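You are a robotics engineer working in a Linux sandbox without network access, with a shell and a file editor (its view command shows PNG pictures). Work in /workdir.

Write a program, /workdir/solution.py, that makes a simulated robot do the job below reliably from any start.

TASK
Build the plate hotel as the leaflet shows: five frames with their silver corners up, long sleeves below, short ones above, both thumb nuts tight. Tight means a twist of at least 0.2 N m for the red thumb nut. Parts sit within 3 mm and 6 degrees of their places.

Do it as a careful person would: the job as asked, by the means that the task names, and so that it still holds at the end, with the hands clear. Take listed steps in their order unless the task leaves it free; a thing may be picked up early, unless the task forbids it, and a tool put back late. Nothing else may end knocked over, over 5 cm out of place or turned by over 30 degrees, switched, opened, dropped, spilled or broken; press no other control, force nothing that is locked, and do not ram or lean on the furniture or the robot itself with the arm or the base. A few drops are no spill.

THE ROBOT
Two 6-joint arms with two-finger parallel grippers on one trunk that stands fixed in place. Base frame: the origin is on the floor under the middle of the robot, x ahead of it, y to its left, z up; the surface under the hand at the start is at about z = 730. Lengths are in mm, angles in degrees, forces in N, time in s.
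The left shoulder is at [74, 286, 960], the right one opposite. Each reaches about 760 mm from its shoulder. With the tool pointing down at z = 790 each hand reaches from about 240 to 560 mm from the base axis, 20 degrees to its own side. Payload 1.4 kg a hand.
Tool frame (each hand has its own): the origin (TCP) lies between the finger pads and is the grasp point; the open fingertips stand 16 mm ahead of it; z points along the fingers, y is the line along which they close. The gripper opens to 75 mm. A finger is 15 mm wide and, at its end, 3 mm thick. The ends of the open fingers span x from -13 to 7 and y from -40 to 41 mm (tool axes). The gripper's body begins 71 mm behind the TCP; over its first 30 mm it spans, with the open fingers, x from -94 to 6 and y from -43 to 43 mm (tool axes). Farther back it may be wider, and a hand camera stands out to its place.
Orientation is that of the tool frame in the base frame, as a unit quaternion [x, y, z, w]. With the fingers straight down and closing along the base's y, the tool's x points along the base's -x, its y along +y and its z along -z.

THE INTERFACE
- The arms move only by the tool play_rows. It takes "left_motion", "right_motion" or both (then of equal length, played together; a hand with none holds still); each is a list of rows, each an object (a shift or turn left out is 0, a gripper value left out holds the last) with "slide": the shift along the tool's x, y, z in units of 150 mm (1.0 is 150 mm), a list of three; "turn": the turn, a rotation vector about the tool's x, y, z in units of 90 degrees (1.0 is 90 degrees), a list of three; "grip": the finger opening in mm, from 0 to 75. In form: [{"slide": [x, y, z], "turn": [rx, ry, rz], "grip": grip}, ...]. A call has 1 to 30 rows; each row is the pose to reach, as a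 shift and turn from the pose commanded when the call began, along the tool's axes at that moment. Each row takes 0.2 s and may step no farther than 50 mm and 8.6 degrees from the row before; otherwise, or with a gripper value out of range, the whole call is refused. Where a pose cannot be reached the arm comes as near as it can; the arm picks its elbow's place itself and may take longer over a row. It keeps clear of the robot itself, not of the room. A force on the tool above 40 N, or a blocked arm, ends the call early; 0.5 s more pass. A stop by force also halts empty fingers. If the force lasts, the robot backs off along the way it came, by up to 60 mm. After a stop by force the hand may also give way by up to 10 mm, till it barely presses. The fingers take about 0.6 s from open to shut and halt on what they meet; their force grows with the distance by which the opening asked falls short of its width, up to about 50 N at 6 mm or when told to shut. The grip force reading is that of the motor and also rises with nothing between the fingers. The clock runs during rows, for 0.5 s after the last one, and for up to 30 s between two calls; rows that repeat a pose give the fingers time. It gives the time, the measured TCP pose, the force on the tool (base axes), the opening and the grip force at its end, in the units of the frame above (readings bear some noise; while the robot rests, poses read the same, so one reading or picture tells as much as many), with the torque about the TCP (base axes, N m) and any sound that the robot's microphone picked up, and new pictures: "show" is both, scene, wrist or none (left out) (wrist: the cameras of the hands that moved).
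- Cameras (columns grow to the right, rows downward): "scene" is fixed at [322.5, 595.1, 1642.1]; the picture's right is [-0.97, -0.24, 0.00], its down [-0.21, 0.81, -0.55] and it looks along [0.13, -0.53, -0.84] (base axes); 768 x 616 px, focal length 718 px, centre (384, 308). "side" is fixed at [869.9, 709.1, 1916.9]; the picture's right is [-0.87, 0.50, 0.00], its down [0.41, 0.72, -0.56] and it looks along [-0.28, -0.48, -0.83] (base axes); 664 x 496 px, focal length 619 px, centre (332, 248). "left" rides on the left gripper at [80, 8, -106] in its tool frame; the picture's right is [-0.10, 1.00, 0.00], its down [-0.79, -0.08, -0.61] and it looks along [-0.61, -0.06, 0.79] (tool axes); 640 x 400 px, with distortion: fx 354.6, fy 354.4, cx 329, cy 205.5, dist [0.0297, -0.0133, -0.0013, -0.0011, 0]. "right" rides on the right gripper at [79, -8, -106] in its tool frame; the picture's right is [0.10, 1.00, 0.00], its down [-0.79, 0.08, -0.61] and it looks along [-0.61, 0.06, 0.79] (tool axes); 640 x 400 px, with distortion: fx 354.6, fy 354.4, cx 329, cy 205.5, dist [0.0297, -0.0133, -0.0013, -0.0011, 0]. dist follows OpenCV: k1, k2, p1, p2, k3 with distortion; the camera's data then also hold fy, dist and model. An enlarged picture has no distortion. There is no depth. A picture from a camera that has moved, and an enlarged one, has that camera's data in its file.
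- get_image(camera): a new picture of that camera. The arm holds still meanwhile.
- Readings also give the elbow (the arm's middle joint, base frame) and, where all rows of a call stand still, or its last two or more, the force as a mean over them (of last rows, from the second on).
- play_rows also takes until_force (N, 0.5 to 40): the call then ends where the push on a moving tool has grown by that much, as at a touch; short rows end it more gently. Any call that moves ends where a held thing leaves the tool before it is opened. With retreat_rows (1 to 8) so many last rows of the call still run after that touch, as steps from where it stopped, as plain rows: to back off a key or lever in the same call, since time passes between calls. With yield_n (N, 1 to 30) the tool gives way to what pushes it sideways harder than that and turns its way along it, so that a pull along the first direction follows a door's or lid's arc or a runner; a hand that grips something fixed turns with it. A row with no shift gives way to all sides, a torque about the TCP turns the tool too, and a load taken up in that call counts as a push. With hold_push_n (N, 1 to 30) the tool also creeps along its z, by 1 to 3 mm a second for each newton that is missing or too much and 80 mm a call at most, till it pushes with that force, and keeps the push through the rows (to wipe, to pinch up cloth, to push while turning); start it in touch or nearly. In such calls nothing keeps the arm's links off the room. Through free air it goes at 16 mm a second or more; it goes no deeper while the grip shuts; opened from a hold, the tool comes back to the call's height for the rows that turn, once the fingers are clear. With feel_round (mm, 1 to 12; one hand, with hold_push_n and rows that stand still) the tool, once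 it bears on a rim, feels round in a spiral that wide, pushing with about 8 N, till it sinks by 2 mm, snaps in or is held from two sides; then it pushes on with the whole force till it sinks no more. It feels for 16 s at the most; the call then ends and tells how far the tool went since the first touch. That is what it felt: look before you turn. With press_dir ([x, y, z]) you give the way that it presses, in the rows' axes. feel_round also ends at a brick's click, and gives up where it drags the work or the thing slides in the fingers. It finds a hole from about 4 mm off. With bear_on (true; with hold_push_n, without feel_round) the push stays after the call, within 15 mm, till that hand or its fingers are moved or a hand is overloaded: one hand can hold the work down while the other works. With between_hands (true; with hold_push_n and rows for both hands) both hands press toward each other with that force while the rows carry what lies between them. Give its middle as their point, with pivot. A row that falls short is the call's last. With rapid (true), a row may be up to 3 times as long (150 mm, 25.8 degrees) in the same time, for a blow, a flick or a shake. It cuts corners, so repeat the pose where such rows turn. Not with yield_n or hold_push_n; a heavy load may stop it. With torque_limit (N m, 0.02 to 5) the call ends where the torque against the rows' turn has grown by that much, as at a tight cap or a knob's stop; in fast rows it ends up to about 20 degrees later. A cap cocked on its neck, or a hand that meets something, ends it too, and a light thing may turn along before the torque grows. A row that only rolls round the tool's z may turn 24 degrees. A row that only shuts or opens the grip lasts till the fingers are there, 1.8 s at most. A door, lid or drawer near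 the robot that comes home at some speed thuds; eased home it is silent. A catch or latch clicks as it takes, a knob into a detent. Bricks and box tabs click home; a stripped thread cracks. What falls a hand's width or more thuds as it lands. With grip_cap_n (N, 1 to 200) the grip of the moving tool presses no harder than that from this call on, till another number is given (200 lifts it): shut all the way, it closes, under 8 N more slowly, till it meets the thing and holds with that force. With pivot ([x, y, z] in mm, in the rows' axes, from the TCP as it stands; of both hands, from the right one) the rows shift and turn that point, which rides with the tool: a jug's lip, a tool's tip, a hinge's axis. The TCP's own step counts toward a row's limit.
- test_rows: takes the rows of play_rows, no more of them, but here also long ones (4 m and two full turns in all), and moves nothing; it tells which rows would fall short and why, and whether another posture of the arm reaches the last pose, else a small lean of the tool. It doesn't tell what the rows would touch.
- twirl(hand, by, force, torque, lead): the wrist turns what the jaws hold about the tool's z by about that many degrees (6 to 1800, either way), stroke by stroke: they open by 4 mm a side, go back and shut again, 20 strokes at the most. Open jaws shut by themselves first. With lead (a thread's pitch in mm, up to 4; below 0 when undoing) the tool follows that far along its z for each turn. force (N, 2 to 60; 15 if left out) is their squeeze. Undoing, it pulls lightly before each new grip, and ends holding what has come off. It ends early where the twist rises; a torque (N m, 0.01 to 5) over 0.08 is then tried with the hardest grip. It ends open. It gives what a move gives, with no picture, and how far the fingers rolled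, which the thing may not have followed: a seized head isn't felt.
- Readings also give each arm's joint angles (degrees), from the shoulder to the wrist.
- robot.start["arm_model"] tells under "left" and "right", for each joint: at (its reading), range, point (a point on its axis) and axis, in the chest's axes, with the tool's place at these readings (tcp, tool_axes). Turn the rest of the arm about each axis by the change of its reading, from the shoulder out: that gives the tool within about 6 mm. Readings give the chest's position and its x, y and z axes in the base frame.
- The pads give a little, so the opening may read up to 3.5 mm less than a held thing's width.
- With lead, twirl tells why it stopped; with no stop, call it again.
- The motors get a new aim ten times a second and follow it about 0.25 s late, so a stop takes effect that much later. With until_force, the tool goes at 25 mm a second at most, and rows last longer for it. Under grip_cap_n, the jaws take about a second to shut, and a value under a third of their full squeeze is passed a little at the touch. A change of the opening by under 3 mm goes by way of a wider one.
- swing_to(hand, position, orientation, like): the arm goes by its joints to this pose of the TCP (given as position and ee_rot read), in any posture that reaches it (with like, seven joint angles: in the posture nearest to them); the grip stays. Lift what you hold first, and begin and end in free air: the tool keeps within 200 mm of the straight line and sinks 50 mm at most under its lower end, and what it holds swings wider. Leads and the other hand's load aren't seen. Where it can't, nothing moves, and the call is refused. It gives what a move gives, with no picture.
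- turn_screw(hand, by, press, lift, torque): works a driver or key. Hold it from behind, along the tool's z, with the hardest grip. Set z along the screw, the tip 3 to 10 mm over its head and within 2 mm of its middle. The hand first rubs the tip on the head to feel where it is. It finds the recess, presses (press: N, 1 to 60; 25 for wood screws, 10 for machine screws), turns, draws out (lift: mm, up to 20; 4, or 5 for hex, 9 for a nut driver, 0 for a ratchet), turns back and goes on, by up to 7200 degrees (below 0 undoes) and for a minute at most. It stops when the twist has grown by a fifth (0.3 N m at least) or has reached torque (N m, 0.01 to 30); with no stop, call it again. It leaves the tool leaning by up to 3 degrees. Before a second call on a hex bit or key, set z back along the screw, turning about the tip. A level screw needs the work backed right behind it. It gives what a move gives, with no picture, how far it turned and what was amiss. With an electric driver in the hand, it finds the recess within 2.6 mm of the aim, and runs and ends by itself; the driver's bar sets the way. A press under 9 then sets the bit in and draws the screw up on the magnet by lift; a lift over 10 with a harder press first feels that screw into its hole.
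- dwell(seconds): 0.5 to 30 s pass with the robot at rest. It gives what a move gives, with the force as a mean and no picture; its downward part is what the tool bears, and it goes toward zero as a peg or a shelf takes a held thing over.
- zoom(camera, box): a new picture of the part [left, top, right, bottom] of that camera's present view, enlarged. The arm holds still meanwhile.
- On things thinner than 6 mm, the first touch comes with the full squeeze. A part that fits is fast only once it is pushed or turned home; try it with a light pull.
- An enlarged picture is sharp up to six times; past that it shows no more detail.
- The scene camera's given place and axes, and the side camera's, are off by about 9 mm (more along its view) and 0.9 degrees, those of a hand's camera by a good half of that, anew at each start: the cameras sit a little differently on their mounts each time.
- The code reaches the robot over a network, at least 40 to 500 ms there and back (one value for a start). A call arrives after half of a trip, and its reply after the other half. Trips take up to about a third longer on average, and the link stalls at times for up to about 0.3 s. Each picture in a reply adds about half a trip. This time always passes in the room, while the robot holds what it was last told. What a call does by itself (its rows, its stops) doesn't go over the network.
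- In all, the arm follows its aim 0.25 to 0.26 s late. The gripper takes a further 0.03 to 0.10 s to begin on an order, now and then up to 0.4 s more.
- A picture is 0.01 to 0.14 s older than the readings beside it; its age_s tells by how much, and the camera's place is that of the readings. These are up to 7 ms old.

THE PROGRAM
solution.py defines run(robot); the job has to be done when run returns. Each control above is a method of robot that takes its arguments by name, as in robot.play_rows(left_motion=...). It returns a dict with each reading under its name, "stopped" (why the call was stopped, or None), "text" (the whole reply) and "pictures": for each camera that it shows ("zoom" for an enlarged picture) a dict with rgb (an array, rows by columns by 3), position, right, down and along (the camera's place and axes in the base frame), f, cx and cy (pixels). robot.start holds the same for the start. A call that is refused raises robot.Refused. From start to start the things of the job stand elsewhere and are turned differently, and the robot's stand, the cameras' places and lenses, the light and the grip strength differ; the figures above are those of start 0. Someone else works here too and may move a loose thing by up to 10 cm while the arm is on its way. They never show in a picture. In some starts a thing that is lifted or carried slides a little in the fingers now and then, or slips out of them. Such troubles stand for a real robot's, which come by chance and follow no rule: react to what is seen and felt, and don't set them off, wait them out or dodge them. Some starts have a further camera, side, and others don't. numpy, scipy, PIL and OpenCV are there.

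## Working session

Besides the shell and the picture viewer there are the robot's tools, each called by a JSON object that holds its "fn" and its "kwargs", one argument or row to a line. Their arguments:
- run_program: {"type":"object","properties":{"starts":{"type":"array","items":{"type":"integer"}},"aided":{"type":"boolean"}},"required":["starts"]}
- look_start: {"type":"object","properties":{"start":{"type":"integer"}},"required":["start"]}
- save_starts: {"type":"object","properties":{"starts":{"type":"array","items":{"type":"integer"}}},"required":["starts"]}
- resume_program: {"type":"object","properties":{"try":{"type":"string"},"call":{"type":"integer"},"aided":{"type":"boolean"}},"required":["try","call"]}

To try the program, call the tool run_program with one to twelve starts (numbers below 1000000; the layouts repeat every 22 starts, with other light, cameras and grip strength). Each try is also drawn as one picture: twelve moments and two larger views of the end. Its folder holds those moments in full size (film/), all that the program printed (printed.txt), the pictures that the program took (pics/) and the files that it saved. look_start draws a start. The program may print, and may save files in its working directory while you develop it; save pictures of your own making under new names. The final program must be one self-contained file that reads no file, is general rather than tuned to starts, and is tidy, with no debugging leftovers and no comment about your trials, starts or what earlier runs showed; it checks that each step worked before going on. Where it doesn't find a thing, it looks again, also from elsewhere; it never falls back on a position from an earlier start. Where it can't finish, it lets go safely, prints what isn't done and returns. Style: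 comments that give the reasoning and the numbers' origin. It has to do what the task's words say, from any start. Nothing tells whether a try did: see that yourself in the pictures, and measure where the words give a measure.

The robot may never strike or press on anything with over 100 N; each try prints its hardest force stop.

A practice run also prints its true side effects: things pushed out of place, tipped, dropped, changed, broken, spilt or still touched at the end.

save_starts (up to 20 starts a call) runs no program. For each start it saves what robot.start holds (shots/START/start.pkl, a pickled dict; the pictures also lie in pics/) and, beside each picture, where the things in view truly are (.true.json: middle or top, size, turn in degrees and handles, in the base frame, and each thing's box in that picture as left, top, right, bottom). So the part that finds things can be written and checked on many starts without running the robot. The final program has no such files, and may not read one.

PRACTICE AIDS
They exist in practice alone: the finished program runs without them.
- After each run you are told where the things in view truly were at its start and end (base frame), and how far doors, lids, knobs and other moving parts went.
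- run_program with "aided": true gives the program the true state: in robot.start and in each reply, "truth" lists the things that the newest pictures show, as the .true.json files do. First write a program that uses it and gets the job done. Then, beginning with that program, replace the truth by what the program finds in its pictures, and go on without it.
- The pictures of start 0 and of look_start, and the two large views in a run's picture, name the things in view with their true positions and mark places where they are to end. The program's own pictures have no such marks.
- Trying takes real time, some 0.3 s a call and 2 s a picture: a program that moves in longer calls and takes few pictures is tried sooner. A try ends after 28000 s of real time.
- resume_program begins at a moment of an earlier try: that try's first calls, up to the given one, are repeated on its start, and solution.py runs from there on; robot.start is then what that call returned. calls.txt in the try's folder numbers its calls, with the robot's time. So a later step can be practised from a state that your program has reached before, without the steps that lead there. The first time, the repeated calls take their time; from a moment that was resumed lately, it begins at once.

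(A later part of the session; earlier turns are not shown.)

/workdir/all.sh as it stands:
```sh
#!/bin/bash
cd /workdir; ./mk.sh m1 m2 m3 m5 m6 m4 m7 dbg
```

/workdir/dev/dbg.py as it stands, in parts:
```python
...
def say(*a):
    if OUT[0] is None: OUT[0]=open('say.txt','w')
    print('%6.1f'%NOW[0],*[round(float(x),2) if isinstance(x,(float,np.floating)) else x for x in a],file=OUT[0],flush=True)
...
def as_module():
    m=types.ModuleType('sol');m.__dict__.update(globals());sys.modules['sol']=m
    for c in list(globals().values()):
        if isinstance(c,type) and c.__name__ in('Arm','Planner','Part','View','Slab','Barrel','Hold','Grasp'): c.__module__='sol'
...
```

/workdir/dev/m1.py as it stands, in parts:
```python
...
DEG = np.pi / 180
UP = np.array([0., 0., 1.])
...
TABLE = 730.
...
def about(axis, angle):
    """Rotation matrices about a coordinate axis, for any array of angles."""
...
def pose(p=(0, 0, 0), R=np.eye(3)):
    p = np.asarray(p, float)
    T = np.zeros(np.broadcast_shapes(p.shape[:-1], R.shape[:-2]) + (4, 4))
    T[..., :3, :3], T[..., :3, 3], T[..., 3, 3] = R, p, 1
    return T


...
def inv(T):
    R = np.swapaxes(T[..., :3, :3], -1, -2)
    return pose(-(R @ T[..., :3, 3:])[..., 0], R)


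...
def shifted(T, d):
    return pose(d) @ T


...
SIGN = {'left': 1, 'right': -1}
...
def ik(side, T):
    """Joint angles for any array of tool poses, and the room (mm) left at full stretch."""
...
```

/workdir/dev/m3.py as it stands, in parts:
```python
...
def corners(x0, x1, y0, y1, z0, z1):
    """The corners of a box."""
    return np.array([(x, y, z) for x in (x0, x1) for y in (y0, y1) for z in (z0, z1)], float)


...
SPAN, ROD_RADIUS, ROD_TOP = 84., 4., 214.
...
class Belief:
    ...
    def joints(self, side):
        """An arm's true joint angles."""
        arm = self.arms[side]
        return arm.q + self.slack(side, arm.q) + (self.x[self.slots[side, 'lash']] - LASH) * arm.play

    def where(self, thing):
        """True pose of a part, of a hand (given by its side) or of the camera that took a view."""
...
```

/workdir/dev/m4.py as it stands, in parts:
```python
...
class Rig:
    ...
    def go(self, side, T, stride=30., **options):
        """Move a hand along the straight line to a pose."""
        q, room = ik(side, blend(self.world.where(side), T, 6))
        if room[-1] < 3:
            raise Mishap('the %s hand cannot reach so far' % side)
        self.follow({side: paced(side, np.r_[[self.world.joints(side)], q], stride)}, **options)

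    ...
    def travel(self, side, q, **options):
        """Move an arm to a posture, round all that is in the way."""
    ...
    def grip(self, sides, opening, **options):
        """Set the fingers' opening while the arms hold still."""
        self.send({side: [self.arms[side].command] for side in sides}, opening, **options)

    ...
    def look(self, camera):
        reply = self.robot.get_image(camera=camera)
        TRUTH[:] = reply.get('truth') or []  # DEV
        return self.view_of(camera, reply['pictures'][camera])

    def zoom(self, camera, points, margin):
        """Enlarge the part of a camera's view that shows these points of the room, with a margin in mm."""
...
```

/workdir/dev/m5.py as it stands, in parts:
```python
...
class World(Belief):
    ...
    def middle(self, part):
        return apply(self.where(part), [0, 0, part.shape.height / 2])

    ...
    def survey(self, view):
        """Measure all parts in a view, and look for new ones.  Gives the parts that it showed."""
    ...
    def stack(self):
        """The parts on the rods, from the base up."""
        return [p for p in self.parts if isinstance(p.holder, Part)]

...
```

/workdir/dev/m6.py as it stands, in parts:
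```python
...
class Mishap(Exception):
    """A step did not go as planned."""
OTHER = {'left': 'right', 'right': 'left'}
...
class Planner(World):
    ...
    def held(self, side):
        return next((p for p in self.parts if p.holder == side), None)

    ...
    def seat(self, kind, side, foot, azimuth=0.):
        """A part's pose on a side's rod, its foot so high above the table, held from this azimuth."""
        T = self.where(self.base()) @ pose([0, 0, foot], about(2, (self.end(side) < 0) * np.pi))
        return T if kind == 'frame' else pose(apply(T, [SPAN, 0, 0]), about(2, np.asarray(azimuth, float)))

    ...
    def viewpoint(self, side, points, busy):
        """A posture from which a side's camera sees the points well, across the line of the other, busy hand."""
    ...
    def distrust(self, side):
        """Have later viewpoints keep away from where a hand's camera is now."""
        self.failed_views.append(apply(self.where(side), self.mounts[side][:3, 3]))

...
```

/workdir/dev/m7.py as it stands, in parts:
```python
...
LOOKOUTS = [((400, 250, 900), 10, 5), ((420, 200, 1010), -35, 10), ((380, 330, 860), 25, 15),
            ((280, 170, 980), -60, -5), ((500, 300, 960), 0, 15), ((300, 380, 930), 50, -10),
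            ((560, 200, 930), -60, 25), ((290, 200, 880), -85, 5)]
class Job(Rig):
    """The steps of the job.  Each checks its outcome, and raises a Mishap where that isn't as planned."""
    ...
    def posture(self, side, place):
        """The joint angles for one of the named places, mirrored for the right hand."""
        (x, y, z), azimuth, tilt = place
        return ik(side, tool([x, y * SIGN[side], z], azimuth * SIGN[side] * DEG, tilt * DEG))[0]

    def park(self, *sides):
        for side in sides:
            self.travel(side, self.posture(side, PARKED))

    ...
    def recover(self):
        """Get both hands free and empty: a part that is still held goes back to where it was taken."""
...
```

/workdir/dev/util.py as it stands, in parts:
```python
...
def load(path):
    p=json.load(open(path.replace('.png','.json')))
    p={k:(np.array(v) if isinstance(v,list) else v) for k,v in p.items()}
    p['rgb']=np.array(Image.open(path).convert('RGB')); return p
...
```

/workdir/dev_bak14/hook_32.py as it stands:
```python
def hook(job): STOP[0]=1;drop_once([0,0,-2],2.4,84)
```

View /tmp/m.png

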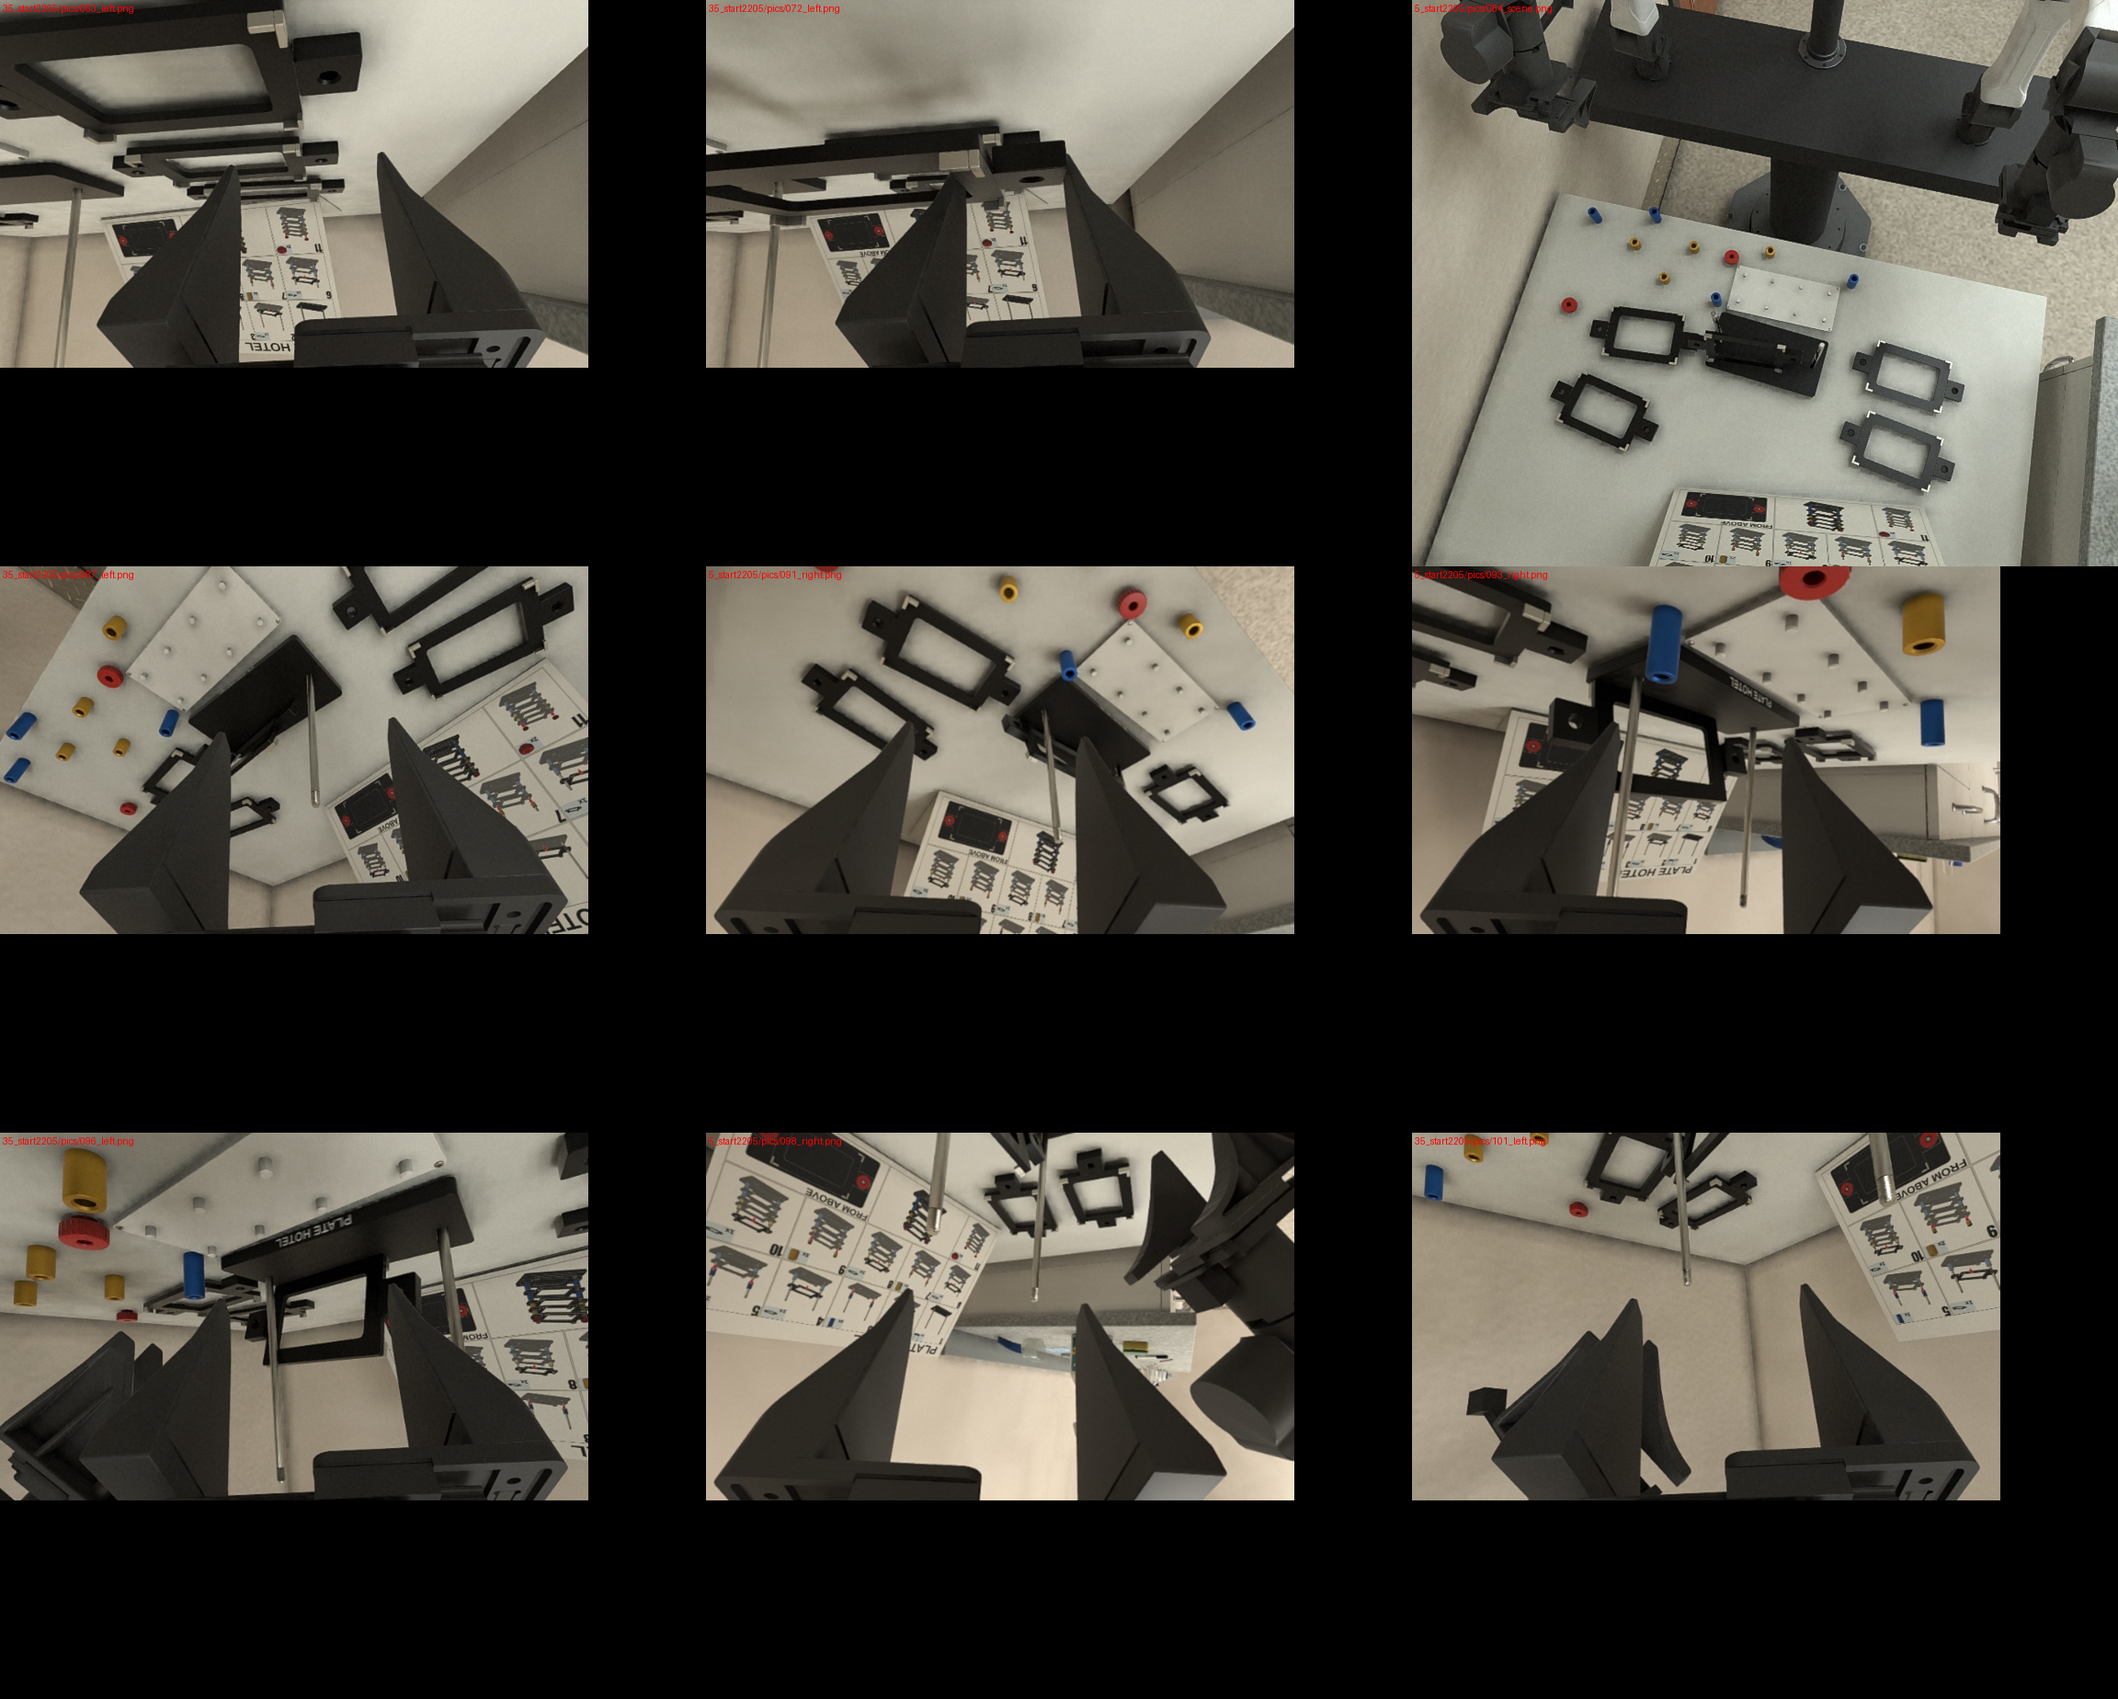

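```bash
cd /workdir/dev; cat g4.py; cat st.py; cat env.py; cat hook_52.py hook_32.py hook_54.py | cut -c1-260
```

```text
from st import *
for run in sorted(glob.glob('/workdir/runs/0[23]*_start*')):
    if not os.path.exists(run+'/say.txt') or not os.path.exists(run+'/log.pkl'): continue
    L=open(run+'/say.txt').read().split('\n');last=None
    if 'INJECTED' in ''.join(L): continue
    for i,l in enumerate(L):
        a=l.split()
        if len(a)>3 and a[1]=='take': last=a
        if 'MISHAP' in l and ('held thing left' in l or 'slipped' in l):
            e=logat(os.path.basename(run),float(a[0]));side=last[3];p=fk(side,e[side]['q'])[:3,3]
            nxt=next((x for x in L[i:] if ' take '+last[2] in x),'')
            import re
            pos=re.search(r'\[(.*?)\]',nxt);pos=np.array(pos.group(1).split(),float) if pos else None
            print(os.path.basename(run),a[0],last[2],side,'tcp',p.round(),'next',None if pos is None else pos.round(),nxt[nxt.find('pitch'):][:10],'dt %.0f'%(float(nxt.split()[0])-float(a[0])) if nxt else '', open(run+'/printed.txt').read().strip().split('\n')[-1][:12])
"""load a saved state: from st import *; job=state(run,t)"""
from env import *
import types,re
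g=build('m1','m2','m3','m5','m6','m4','m7','dbg');globals().update(g)
m=types.ModuleType('sol');m.__dict__.update(g);sys.modules['sol']=m
def state(run,t,call=None):
    L=[l.split() for l in open('/workdir/runs/%s/say.txt'%run) if 'STATE' in l and float(l.split()[0])<=t] if call is None else [[0,0,call]]
    d=pickle.load(open('/workdir/runs/%s/state_%s.pkl'%(run,L[-1][2]),'rb'))[0]
    for p in d['world'].parts: p.shape=SHAPES[p.kind]
    vars(d['world']).setdefault('wary',False);vars(d['world']).setdefault('mirages',[]);vars(d['world']).setdefault('failed_sites',[])
    return types.SimpleNamespace(**d)
def logat(run,t): return min(pickle.load(open('/workdir/runs/%s/log.pkl'%run,'rb')),key=lambda e:abs(e['t']-t))
def near(run,t,side):
    j=state(run,t);w=j.world;a=logat(run,t)[side];w.arms[side].q=a['q'];q=w.joints(side);c=balls(side,q[None],a['open'])
    print('pad',apply(fk(side,q),PAD),'tilt',np.arccos(-fk(side,q)[2,2])/DEG,'room',w.room_gaps(c).ravel(),'lowest',(c[0,:,2]-c[0,:,3]).min())
    for p in w.parts:
        s,T=w.solid(p);d=s.distance(apply(inv(T),c[0,:,:3]))-c[0,:,3]
        if d.min()<25: print('  ',p.kind,T[:3,3],round(d.min(),1),'ball',d.argmin(),c[0,d.argmin()])
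    return j
def picture(run,t,camera):
    """first picture of that camera taken after t; only the first and last ones of a run are kept"""
    d='/workdir/runs/%s/'%run
    calls=[float(l.split()[1]) for l in open(d+'calls.txt') if l.split()[-1] in('get_image','zoom')]
    files=sorted((f for f in glob.glob(d+'pics/*.png') if not os.path.basename(f).startswith('000')),key=lambda f:int(os.path.basename(f).split('_')[0]))
    n=[int(os.path.basename(f).split('_')[0]) for f in files];k=int(np.diff(n).argmax())+1 if len(files)<len(calls) else len(files)
    pairs=list(zip(calls[:k],files[:k]))+(list(zip(calls[k-len(files):],files[k:])) if k<len(files) else [])
    for c,f in pairs:
        if t-.15<c<t+6 and f.endswith(camera+'.png'):
            p=json.load(open(f[:-4]+'.json'));p['rgb']=cv2.imread(f)[...,::-1].copy();return p
def replay(run,t,camera,name=None):
    j=state(run,t);w=j.world;L=[e for e in pickle.load(open('/workdir/runs/%s/log.pkl'%run,'rb')) if e['t']<=t+.06][-1]
    for s,a in w.arms.items(): a.q,a.opening,a.load=L[s]['q'],L[s]['open'],L[s]['load'];a.play=L[s]['way']*1.;a.passed=a.q
    v=View(camera,picture(run,t,name or camera))
    if camera in SIGN: w.arms[camera].q=ik(camera,v.given@inv(w.mounts[camera]))[0]
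    return j,w,v
import sys,pickle,json,glob,time
sys.path.insert(0,'/workdir/dev')
def build(*mods):
    g={}
    for m in mods: exec(compile(open('/workdir/dev/%s.py'%m).read(),m+'.py','exec'),g)
    return g
def start(n): return pickle.load(open('/workdir/shots/%d/start.pkl'%n,'rb'))
def hook(job): STOP[0]=1;ORDER[0]='nut';drop_once([3.5,0,-2])
def hook(job): STOP[0]=1;drop_once([0,0,-2],2.4,84)
def hook(job): STOP[0]=1;drop_once([0,0,-2],2.4,-84)
```

```bash
cd /workdir; export OMP_NUM_THREADS=1; for f in runs/0{21,22,25,30,32,34}_*/say.txt; do grep -H -A14 -E "MISHAP (stopped.*left the tool|the frame has slipped)" $f | grep -E "MISHAP (stopped|the frame has)|take frame|perched" | head -4 | cut -c6-150; done | head -70; python3 -c "
import json;d=json.load(open('shots/0/pics/000_scene.true.json'));print(d[1] if isinstance(d,list) else list(d.items())[:2])"
```

```text
021_start3/say.txt: 490.3 MISHAP stopped in row 6 (right hand): the held thing left the tool; the commanded pose is now the measured one
021_start3/say.txt- 498.8 take frame left [467.05 180.5  730.09] cost 6.04 tilt 40.02 width 47 pitch 0
021_start3/say.txt: 656.2 MISHAP the frame has slipped out
021_start3/say.txt- 663.9 take frame right [ 747.15 -225.91  729.5 ] cost 22.32 tilt 44.88 width 16 pitch 0
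021_start4/say.txt: 247.2 MISHAP stopped in row 6 (right hand): the held thing left the tool; the commanded pose is now the measured one
022_start46/say.txt: 230.2 MISHAP stopped in row 6 (left hand): the held thing left the tool; the commanded pose is now the measured one
022_start58/say.txt: 948.4 MISHAP stopped in row 9 (right hand): the held thing left the tool; the commanded pose is now the measured one
022_start61/say.txt: 488.1 MISHAP stopped in row 13 (left hand): the held thing left the tool; the commanded pose is now the measured one
022_start61/say.txt- 496.2 take frame left [546.78  93.87 733.95] cost 6.15 tilt 25.62 width 47 pitch 0
022_start64/say.txt:1605.6 MISHAP stopped in row 10 (left hand): the held thing left the tool; the commanded pose is now the measured one
030_start81/say.txt: 105.7 MISHAP stopped in row 6 (left hand): the held thing left the tool; the commanded pose is now the measured one
030_start81/say.txt- 121.7 take frame left [515.09 282.57 729.96] cost 6.82 tilt 39.99 width 47 pitch 0 thread 65.0
030_start81/say.txt: 141.3 MISHAP stopped in row 5 (left hand): the held thing left the tool; the commanded pose is now the measured one
030_start81/say.txt- 147.5 take frame right [ 556.42 -243.63  730.01] cost 6.66 tilt 40.01 width 47 pitch 0 thread 65.0
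030_start86/say.txt: 457.9 MISHAP the frame has slipped out
030_start86/say.txt- 465.6 take frame right [ 726.59 -275.11  729.9 ] cost 14.4 tilt 50.01 width 47 pitch 0 thread 65.0
032_start176/say.txt: 622.6 MISHAP stopped in row 10 (left hand): the held thing left the tool; the commanded pose is now the measured one
032_start187/say.txt: 816.7 MISHAP stopped in row 1 (right hand): the held thing left the tool; the commanded pose is now the measured one
032_start187/say.txt- 833.5 take frame right [ 711.63 -277.04  729.9 ] cost 16.66 tilt 49.82 width 16 pitch 0 fetch 34.0
032_start188/say.txt: 633.1 MISHAP stopped in row 6 (left hand): the held thing left the tool; the commanded pose is now the measured one
032_start188/say.txt- 639.9 take frame right [ 681.8  -318.03  729.9 ] cost 8.93 tilt 40.01 width 47 pitch 0 thread 65.0
032_start188/say.txt: 795.7 MISHAP stopped in row 6 (left hand): the held thing left the tool; the commanded pose is now the measured one
032_start188/say.txt- 802.0 take frame left [641.76 297.42 729.53] cost 89.97 tilt 40.1 width 47 pitch 0 thread 65.0
032_start194/say.txt: 248.4 MISHAP stopped in row 14 (right hand): the held thing left the tool; the commanded pose is now the measured one
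032_start194/say.txt- 253.9 take frame right [ 494.16 -187.54  734.73] cost 2.17 tilt 39.37 width 47 pitch 0 thread 65.0
032_start194/say.txt: 624.8 MISHAP stopped in row 12 (left hand): the held thing left the tool; the commanded pose is now the measured one
032_start194/say.txt- 631.6 take frame left [477.77 297.23 730.11] cost 8.75 tilt 21.89 width 47 pitch 0 thread 65.0
034_start1027/say.txt: 269.8 MISHAP stopped in row 6 (left hand): the held thing left the tool; the commanded pose is now the measured one
034_start1027/say.txt- 285.7 take frame right [ 557.84 -243.68  730.02] cost 6.64 tilt 40.01 width 47 pitch 0 thread 65.0
034_start1027/say.txt: 631.2 MISHAP stopped in row 10 (left hand): the held thing left the tool; the commanded pose is now the measured one
034_start1027/say.txt- 637.5 take frame left [558.1  236.02 730.56] cost 5.56 tilt 39.99 width 47 pitch 0 thread 65.0
[('time_s', 0.0), ('things', [{'name': 'hotel base', 'centre': [638.0, 54.0, 837.0], 'size': [204.0, 104.0, 214.0], 'yaw': 76.0, 'tilt': 0, 'foot_top_z': [730.0, 944.0], 'box': [218, 165, 347, 365]}, {'name': 'plate frame', 'centre': [684.0, 301.0, 739.0], 'size': [198.0, 94.0, 18.0], 'yaw': -90.0, 'tilt': 0, 'foot_top_z': [730.0, 748.0], 'box': [135, 371, 242, 512]}, {'name': 'long sleeve', 'centre': [474.0, 42.0, 739.0], 'size': [18.0, 18.0, 40.0], 'yaw': 89.0, 'tilt': 90, 'foot_top_z': [728.0, 749.0], 'box': [376, 306, 405, 324]}, {'name': 'long sleeve', 'centre': [417.0, 16.0, 756.0], 'size': [18.0, 18.0, 40.0], 'yaw': -110.0, 'tilt': 0, 'foot_top_z': [736.0, 776.0], 'box': [426, 290, 440, 315]}, {'name': 'plate frame', 'centre': [721.0, -195.0, 739.0], 'size': [198.0, 94.0, 18.0], 'yaw': 27.0, 'tilt': 0, 'foot_top_z': [730.0, 748.0], 'box': [229, 143, 346, 199]}, {'name': 'long sleeve',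 'centre': [387.0, -194.0, 750.0], 'size': [18.0, 18.0, 40.0], 'yaw': 87.0, 'tilt': 0, 'foot_top_z': [730.0, 770.0], 'box': [473, 193, 486, 217]}, {'name': 'long sleeve', 'centre': [534.0, -347.0, 750.0], 'size': [18.0, 18.0, 40.0], 'yaw': -47.0, 'tilt': 0, 'foot_top_z': [730.0, 770.0], 'box': [410, 114, 420, 138]}, {'name': 'plate frame', 'centre': [526.0, 324.0, 739.0], 'size': [198.0, 94.0, 18.0], 'yaw': -70.0, 'tilt': 0, 'foot_top_z': [730.0, 748.0], 'box': [258, 412, 334, 564]}, {'name': 'short sleeve', 'centre': [297.0, 244.0, 742.0], 'size': [18.0, 18.0, 24.0], 'yaw': -33.0, 'tilt': 0, 'foot_top_z': [730.0, 754.0], 'box': [474, 459, 490, 479]}, {'name': 'short sleeve', 'centre': [350.0, -211.0, 742.0], 'size': [18.0, 18.0, 24.0], 'yaw': 166.0, 'tilt': 0, 'foot_top_z': [730.0, 754.0]}, {'name': 'plate frame', 'centre': [490.0, -168.0, 739.0], 'size': [198.0, 94.0, 18.0], 'yaw': 85.0, 'tilt': 0, 'foot_top_z': [730.0, 748.0], 'box': [373, 165, 454, 260]}, {'name': 'short sleeve', 'centre': [325.0, 42.0, 742.0], 'size': [18.0, 18.0, 24.0], 'yaw': -148.0, 'tilt': 0, 'foot_top_z': [730.0, 754.0], 'box': [482, 326, 496, 345]}, {'name': 'short sleeve', 'centre': [327.0, -4.0, 742.0], 'size': [18.0, 18.0, 24.0], 'yaw': 162.0, 'tilt': 0, 'foot_top_z': [730.0, 754.0], 'box': [487, 301, 501, 319]}, {'name': 'plate frame', 'centre': [383.0, 280.0, 739.0], 'size': [198.0, 94.0, 18.0], 'yaw': -90.0, 'tilt': 0, 'foot_top_z': [730.0, 748.0], 'box': [361, 408, 458, 559]}, {'name': 'red thumb nut', 'centre': [440.0, -314.0, 738.0], 'size': [27.0, 27.0, 16.0], 'yaw': -56.0, 'tilt': 0, 'foot_top_z': [730.0, 746.0], 'box': [454, 145, 471, 160]}, {'name': 'red thumb nut', 'centre': [381.0, -139.0, 738.0], 'size': [27.0, 27.0, 16.0], 'yaw': 159.0, 'tilt': 0, 'foot_top_z': [730.0, 746.0],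 'box': [467, 226, 485, 244]}])]
```

```bash
cd /workdir/dev; export OMP_NUM_THREADS=1; sed -i "s#runs/0\[23\]\*_start\*#runs/0[23]*_start*#" g4.py; python3 g4.py 2>&1 | cut -c1-170; sed -n 54,62p ../runs/035_start2205/calls.txt; ls ../runs/035_start2205/pics/07[0-9]* ../runs/035_start2205/pics/08[0-4]*
```

```text
020_start10 1371.4 nut right tcp [540. -89. 939.] next None   stack 14 tig
020_start5 1648.2 nut right tcp [532. -66. 953.] next None   stack 14 tig
020_start5 1709.7 nut right tcp [503. -53. 946.] next None   stack 14 tig
020_start5 1811.0 nut right tcp [504. -53. 945.] next None   stack 14 tig
021_start3 490.3 frame right tcp [430. 197. 783.] next [467. 180. 730.] pitch 0 dt 8 stack 12 tig
021_start3 656.2 frame right tcp [ 749. -232.  835.] next [ 747. -226.  730.] pitch 0 dt 8 stack 12 tig
021_start3 739.2 frame right tcp [ 452. -523.  781.] next [ 463. -446.  731.] pitch 0 dt 19 stack 12 tig
021_start4 247.2 frame right tcp [ 672. -204.  998.] next [ 485. -379.  730.] pitch 0 dt 104 stack 3 tigh
022_start46 230.2 frame left tcp [519. 102. 981.] next [523. 350. 730.] pitch 0 dt 118 stack 1 tigh
022_start58 948.4 nut right tcp [580. -92. 966.] next [455.  68. 730.] pitch 0 dt 296 stack 15 tig
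022_start61 488.1 frame left tcp [ 530.   55. 1050.] next [547.  94. 734.] pitch 0 dt 8 stack 15 tig
022_start64 1605.6 nut left tcp [561.  69. 972.] next None   stack 15 tig
030_start81 105.7 frame left tcp [376. 382. 762.] next [515. 283. 730.] pitch 0 th dt 16 stack 15 tig
030_start81 141.3 frame left tcp [517. 360. 769.] next [ 556. -244.  730.] pitch 0 th dt 6 stack 15 tig
030_start86 457.9 frame left tcp [675. 308. 831.] next [ 727. -275.  730.] pitch 0 th dt 8 stack 15 tig
032_start176 622.6 short left tcp [461. 106. 978.] next [302. 238. 730.] pitch 0 th dt 6 stack 15 tig
032_start187 816.7 frame right tcp [ 699. -245.  777.] next [ 712. -277.  730.] pitch 0 fe dt 17 stack 15 tig
032_start188 633.1 frame left tcp [637. 398. 772.] next [ 682. -318.  730.] pitch 0 th dt 7 stack 15 tig
032_start188 795.7 frame left tcp [641. 396. 814.] next [642. 297. 730.] pitch 0 th dt 6 stack 15 tig
032_start194 248.4 frame right tcp [ 475. -158. 1039.] next [ 494. -188.  735.] pitch 0 th dt 6 stack 15 tig
032_start194 624.8 frame left tcp [ 476.  229. 1022.] next [478. 297. 730.] pitch 0 th dt 7 stack 15 tig
034_start1027 269.8 frame left tcp [509. 358. 766.] next [ 558. -244.  730.] pitch 0 th dt 16 stack 15 tig
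034_start1027 631.2 frame left tcp [ 549.  212. 1005.] next [558. 236. 731.] pitch 0 th dt 6 stack 15 tig
54 97.2 s play_rows
55 98.7 s play_rows
56 100.5 s play_rows
57 102.3 s play_rows
58 102.3 s get_image
59 106.4 s play_rows
60 109.8 s play_rows
61 112.5 s play_rows
62 113.2 s swing_to
../runs/035_start2205/pics/072_left.json
../runs/035_start2205/pics/072_left.png
../runs/035_start2205/pics/084_scene.json
../runs/035_start2205/pics/084_scene.png
```

```bash
cd /workdir/dev; cat >> dbg.py <<'EOF'
def drop_frame(N,offset,yaw=0.,collect=True):
    """let the frame after N stacked parts go at an offset (room axes, y toward the hand's side) from over the rods"""
    old=Job.thread
    def thread(self,side,grasp):
        w=self.world;part=w.held(side)
        if part.kind!='frame' or len(w.stack())<N: return old(self,side,grasp)
        Job.thread=old;held=inv(w.where(part))@w.where(side)
        T=shifted(w.seat('frame',side,ROD_TOP)@pose(R=about(2,yaw*DEG)),np.array(offset)*[1,SIGN[side],1])
        self.travel(side,ik(side,shifted(T,12*UP)@held)[0]);self.go(side,T@held,8)
        fell=w.middle(part);self.grip([side],75);self.grip([side],0);say('INJECTED',side,fell)
        if not collect: raise Mishap('injected drop')
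        self.recover();shots=[]
        def shot(view,name=None):
            self.survey(view.camera,view) if not name else None
            shots.append((name or view.camera,copy.deepcopy(view),copy.deepcopy(w),list(TRUTH)));shots[-1][1].mixes={}
        points=np.r_[fell[:2],TABLE]+corners(-80,80,-80,80,0,100)
        for c in set(self.views)-set(SIGN): shot(self.look(c));shot(self.zoom(c,points,110),c+'zoom')
        for c in SIGN:
            self.travel(c,self.posture(c,LOOKOUTS[1]),grip=75);shot(self.look(c))
            for _ in range(3):
                try: self.travel(c,w.viewpoint(c,points,w.joints(OTHER[c])),grip=75)
                except Mishap as e: say(e);break
                w.distrust(c);w.distrust(c);shot(self.look(c))
            self.park(c)
        as_module();pickle.dump((fell,shots),open('shots.pkl','wb'));raise SystemExit
    Job.thread=thread
EOF
python3 - <<'EOF'
cases={3083:(0,[5,2,14],0),3088:(0,[-6,-3,20],1),3090:(0,[-35,40,35],8),3105:(0,[10,70,45],-10),3110:(0,[-4,-5,12],-2),3112:(0,[-15,20,30],5),
3127:(3,[6,3,16],0),3132:(3,[-40,30,35],-8),3134:(3,[-5,4,14],1),3149:(3,[5,55,40],6),3154:(6,[-6,-2,16],0),3156:(6,[-25,35,30],10)}
for n,c in cases.items():
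    open('hook_%d.py'%n,'w').write('def hook(job): drop_frame(%d,%s,%s)\n'%c);print(n,n%22,end='; ')
EOF
cd ..; ./all.sh
```

```text
3083 3; 3088 8; 3090 10; 3105 3; 3110 8; 3112 10; 3127 3; 3132 8; 3134 10; 3149 3; 3154 8; 3156 10; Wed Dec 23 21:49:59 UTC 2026
```

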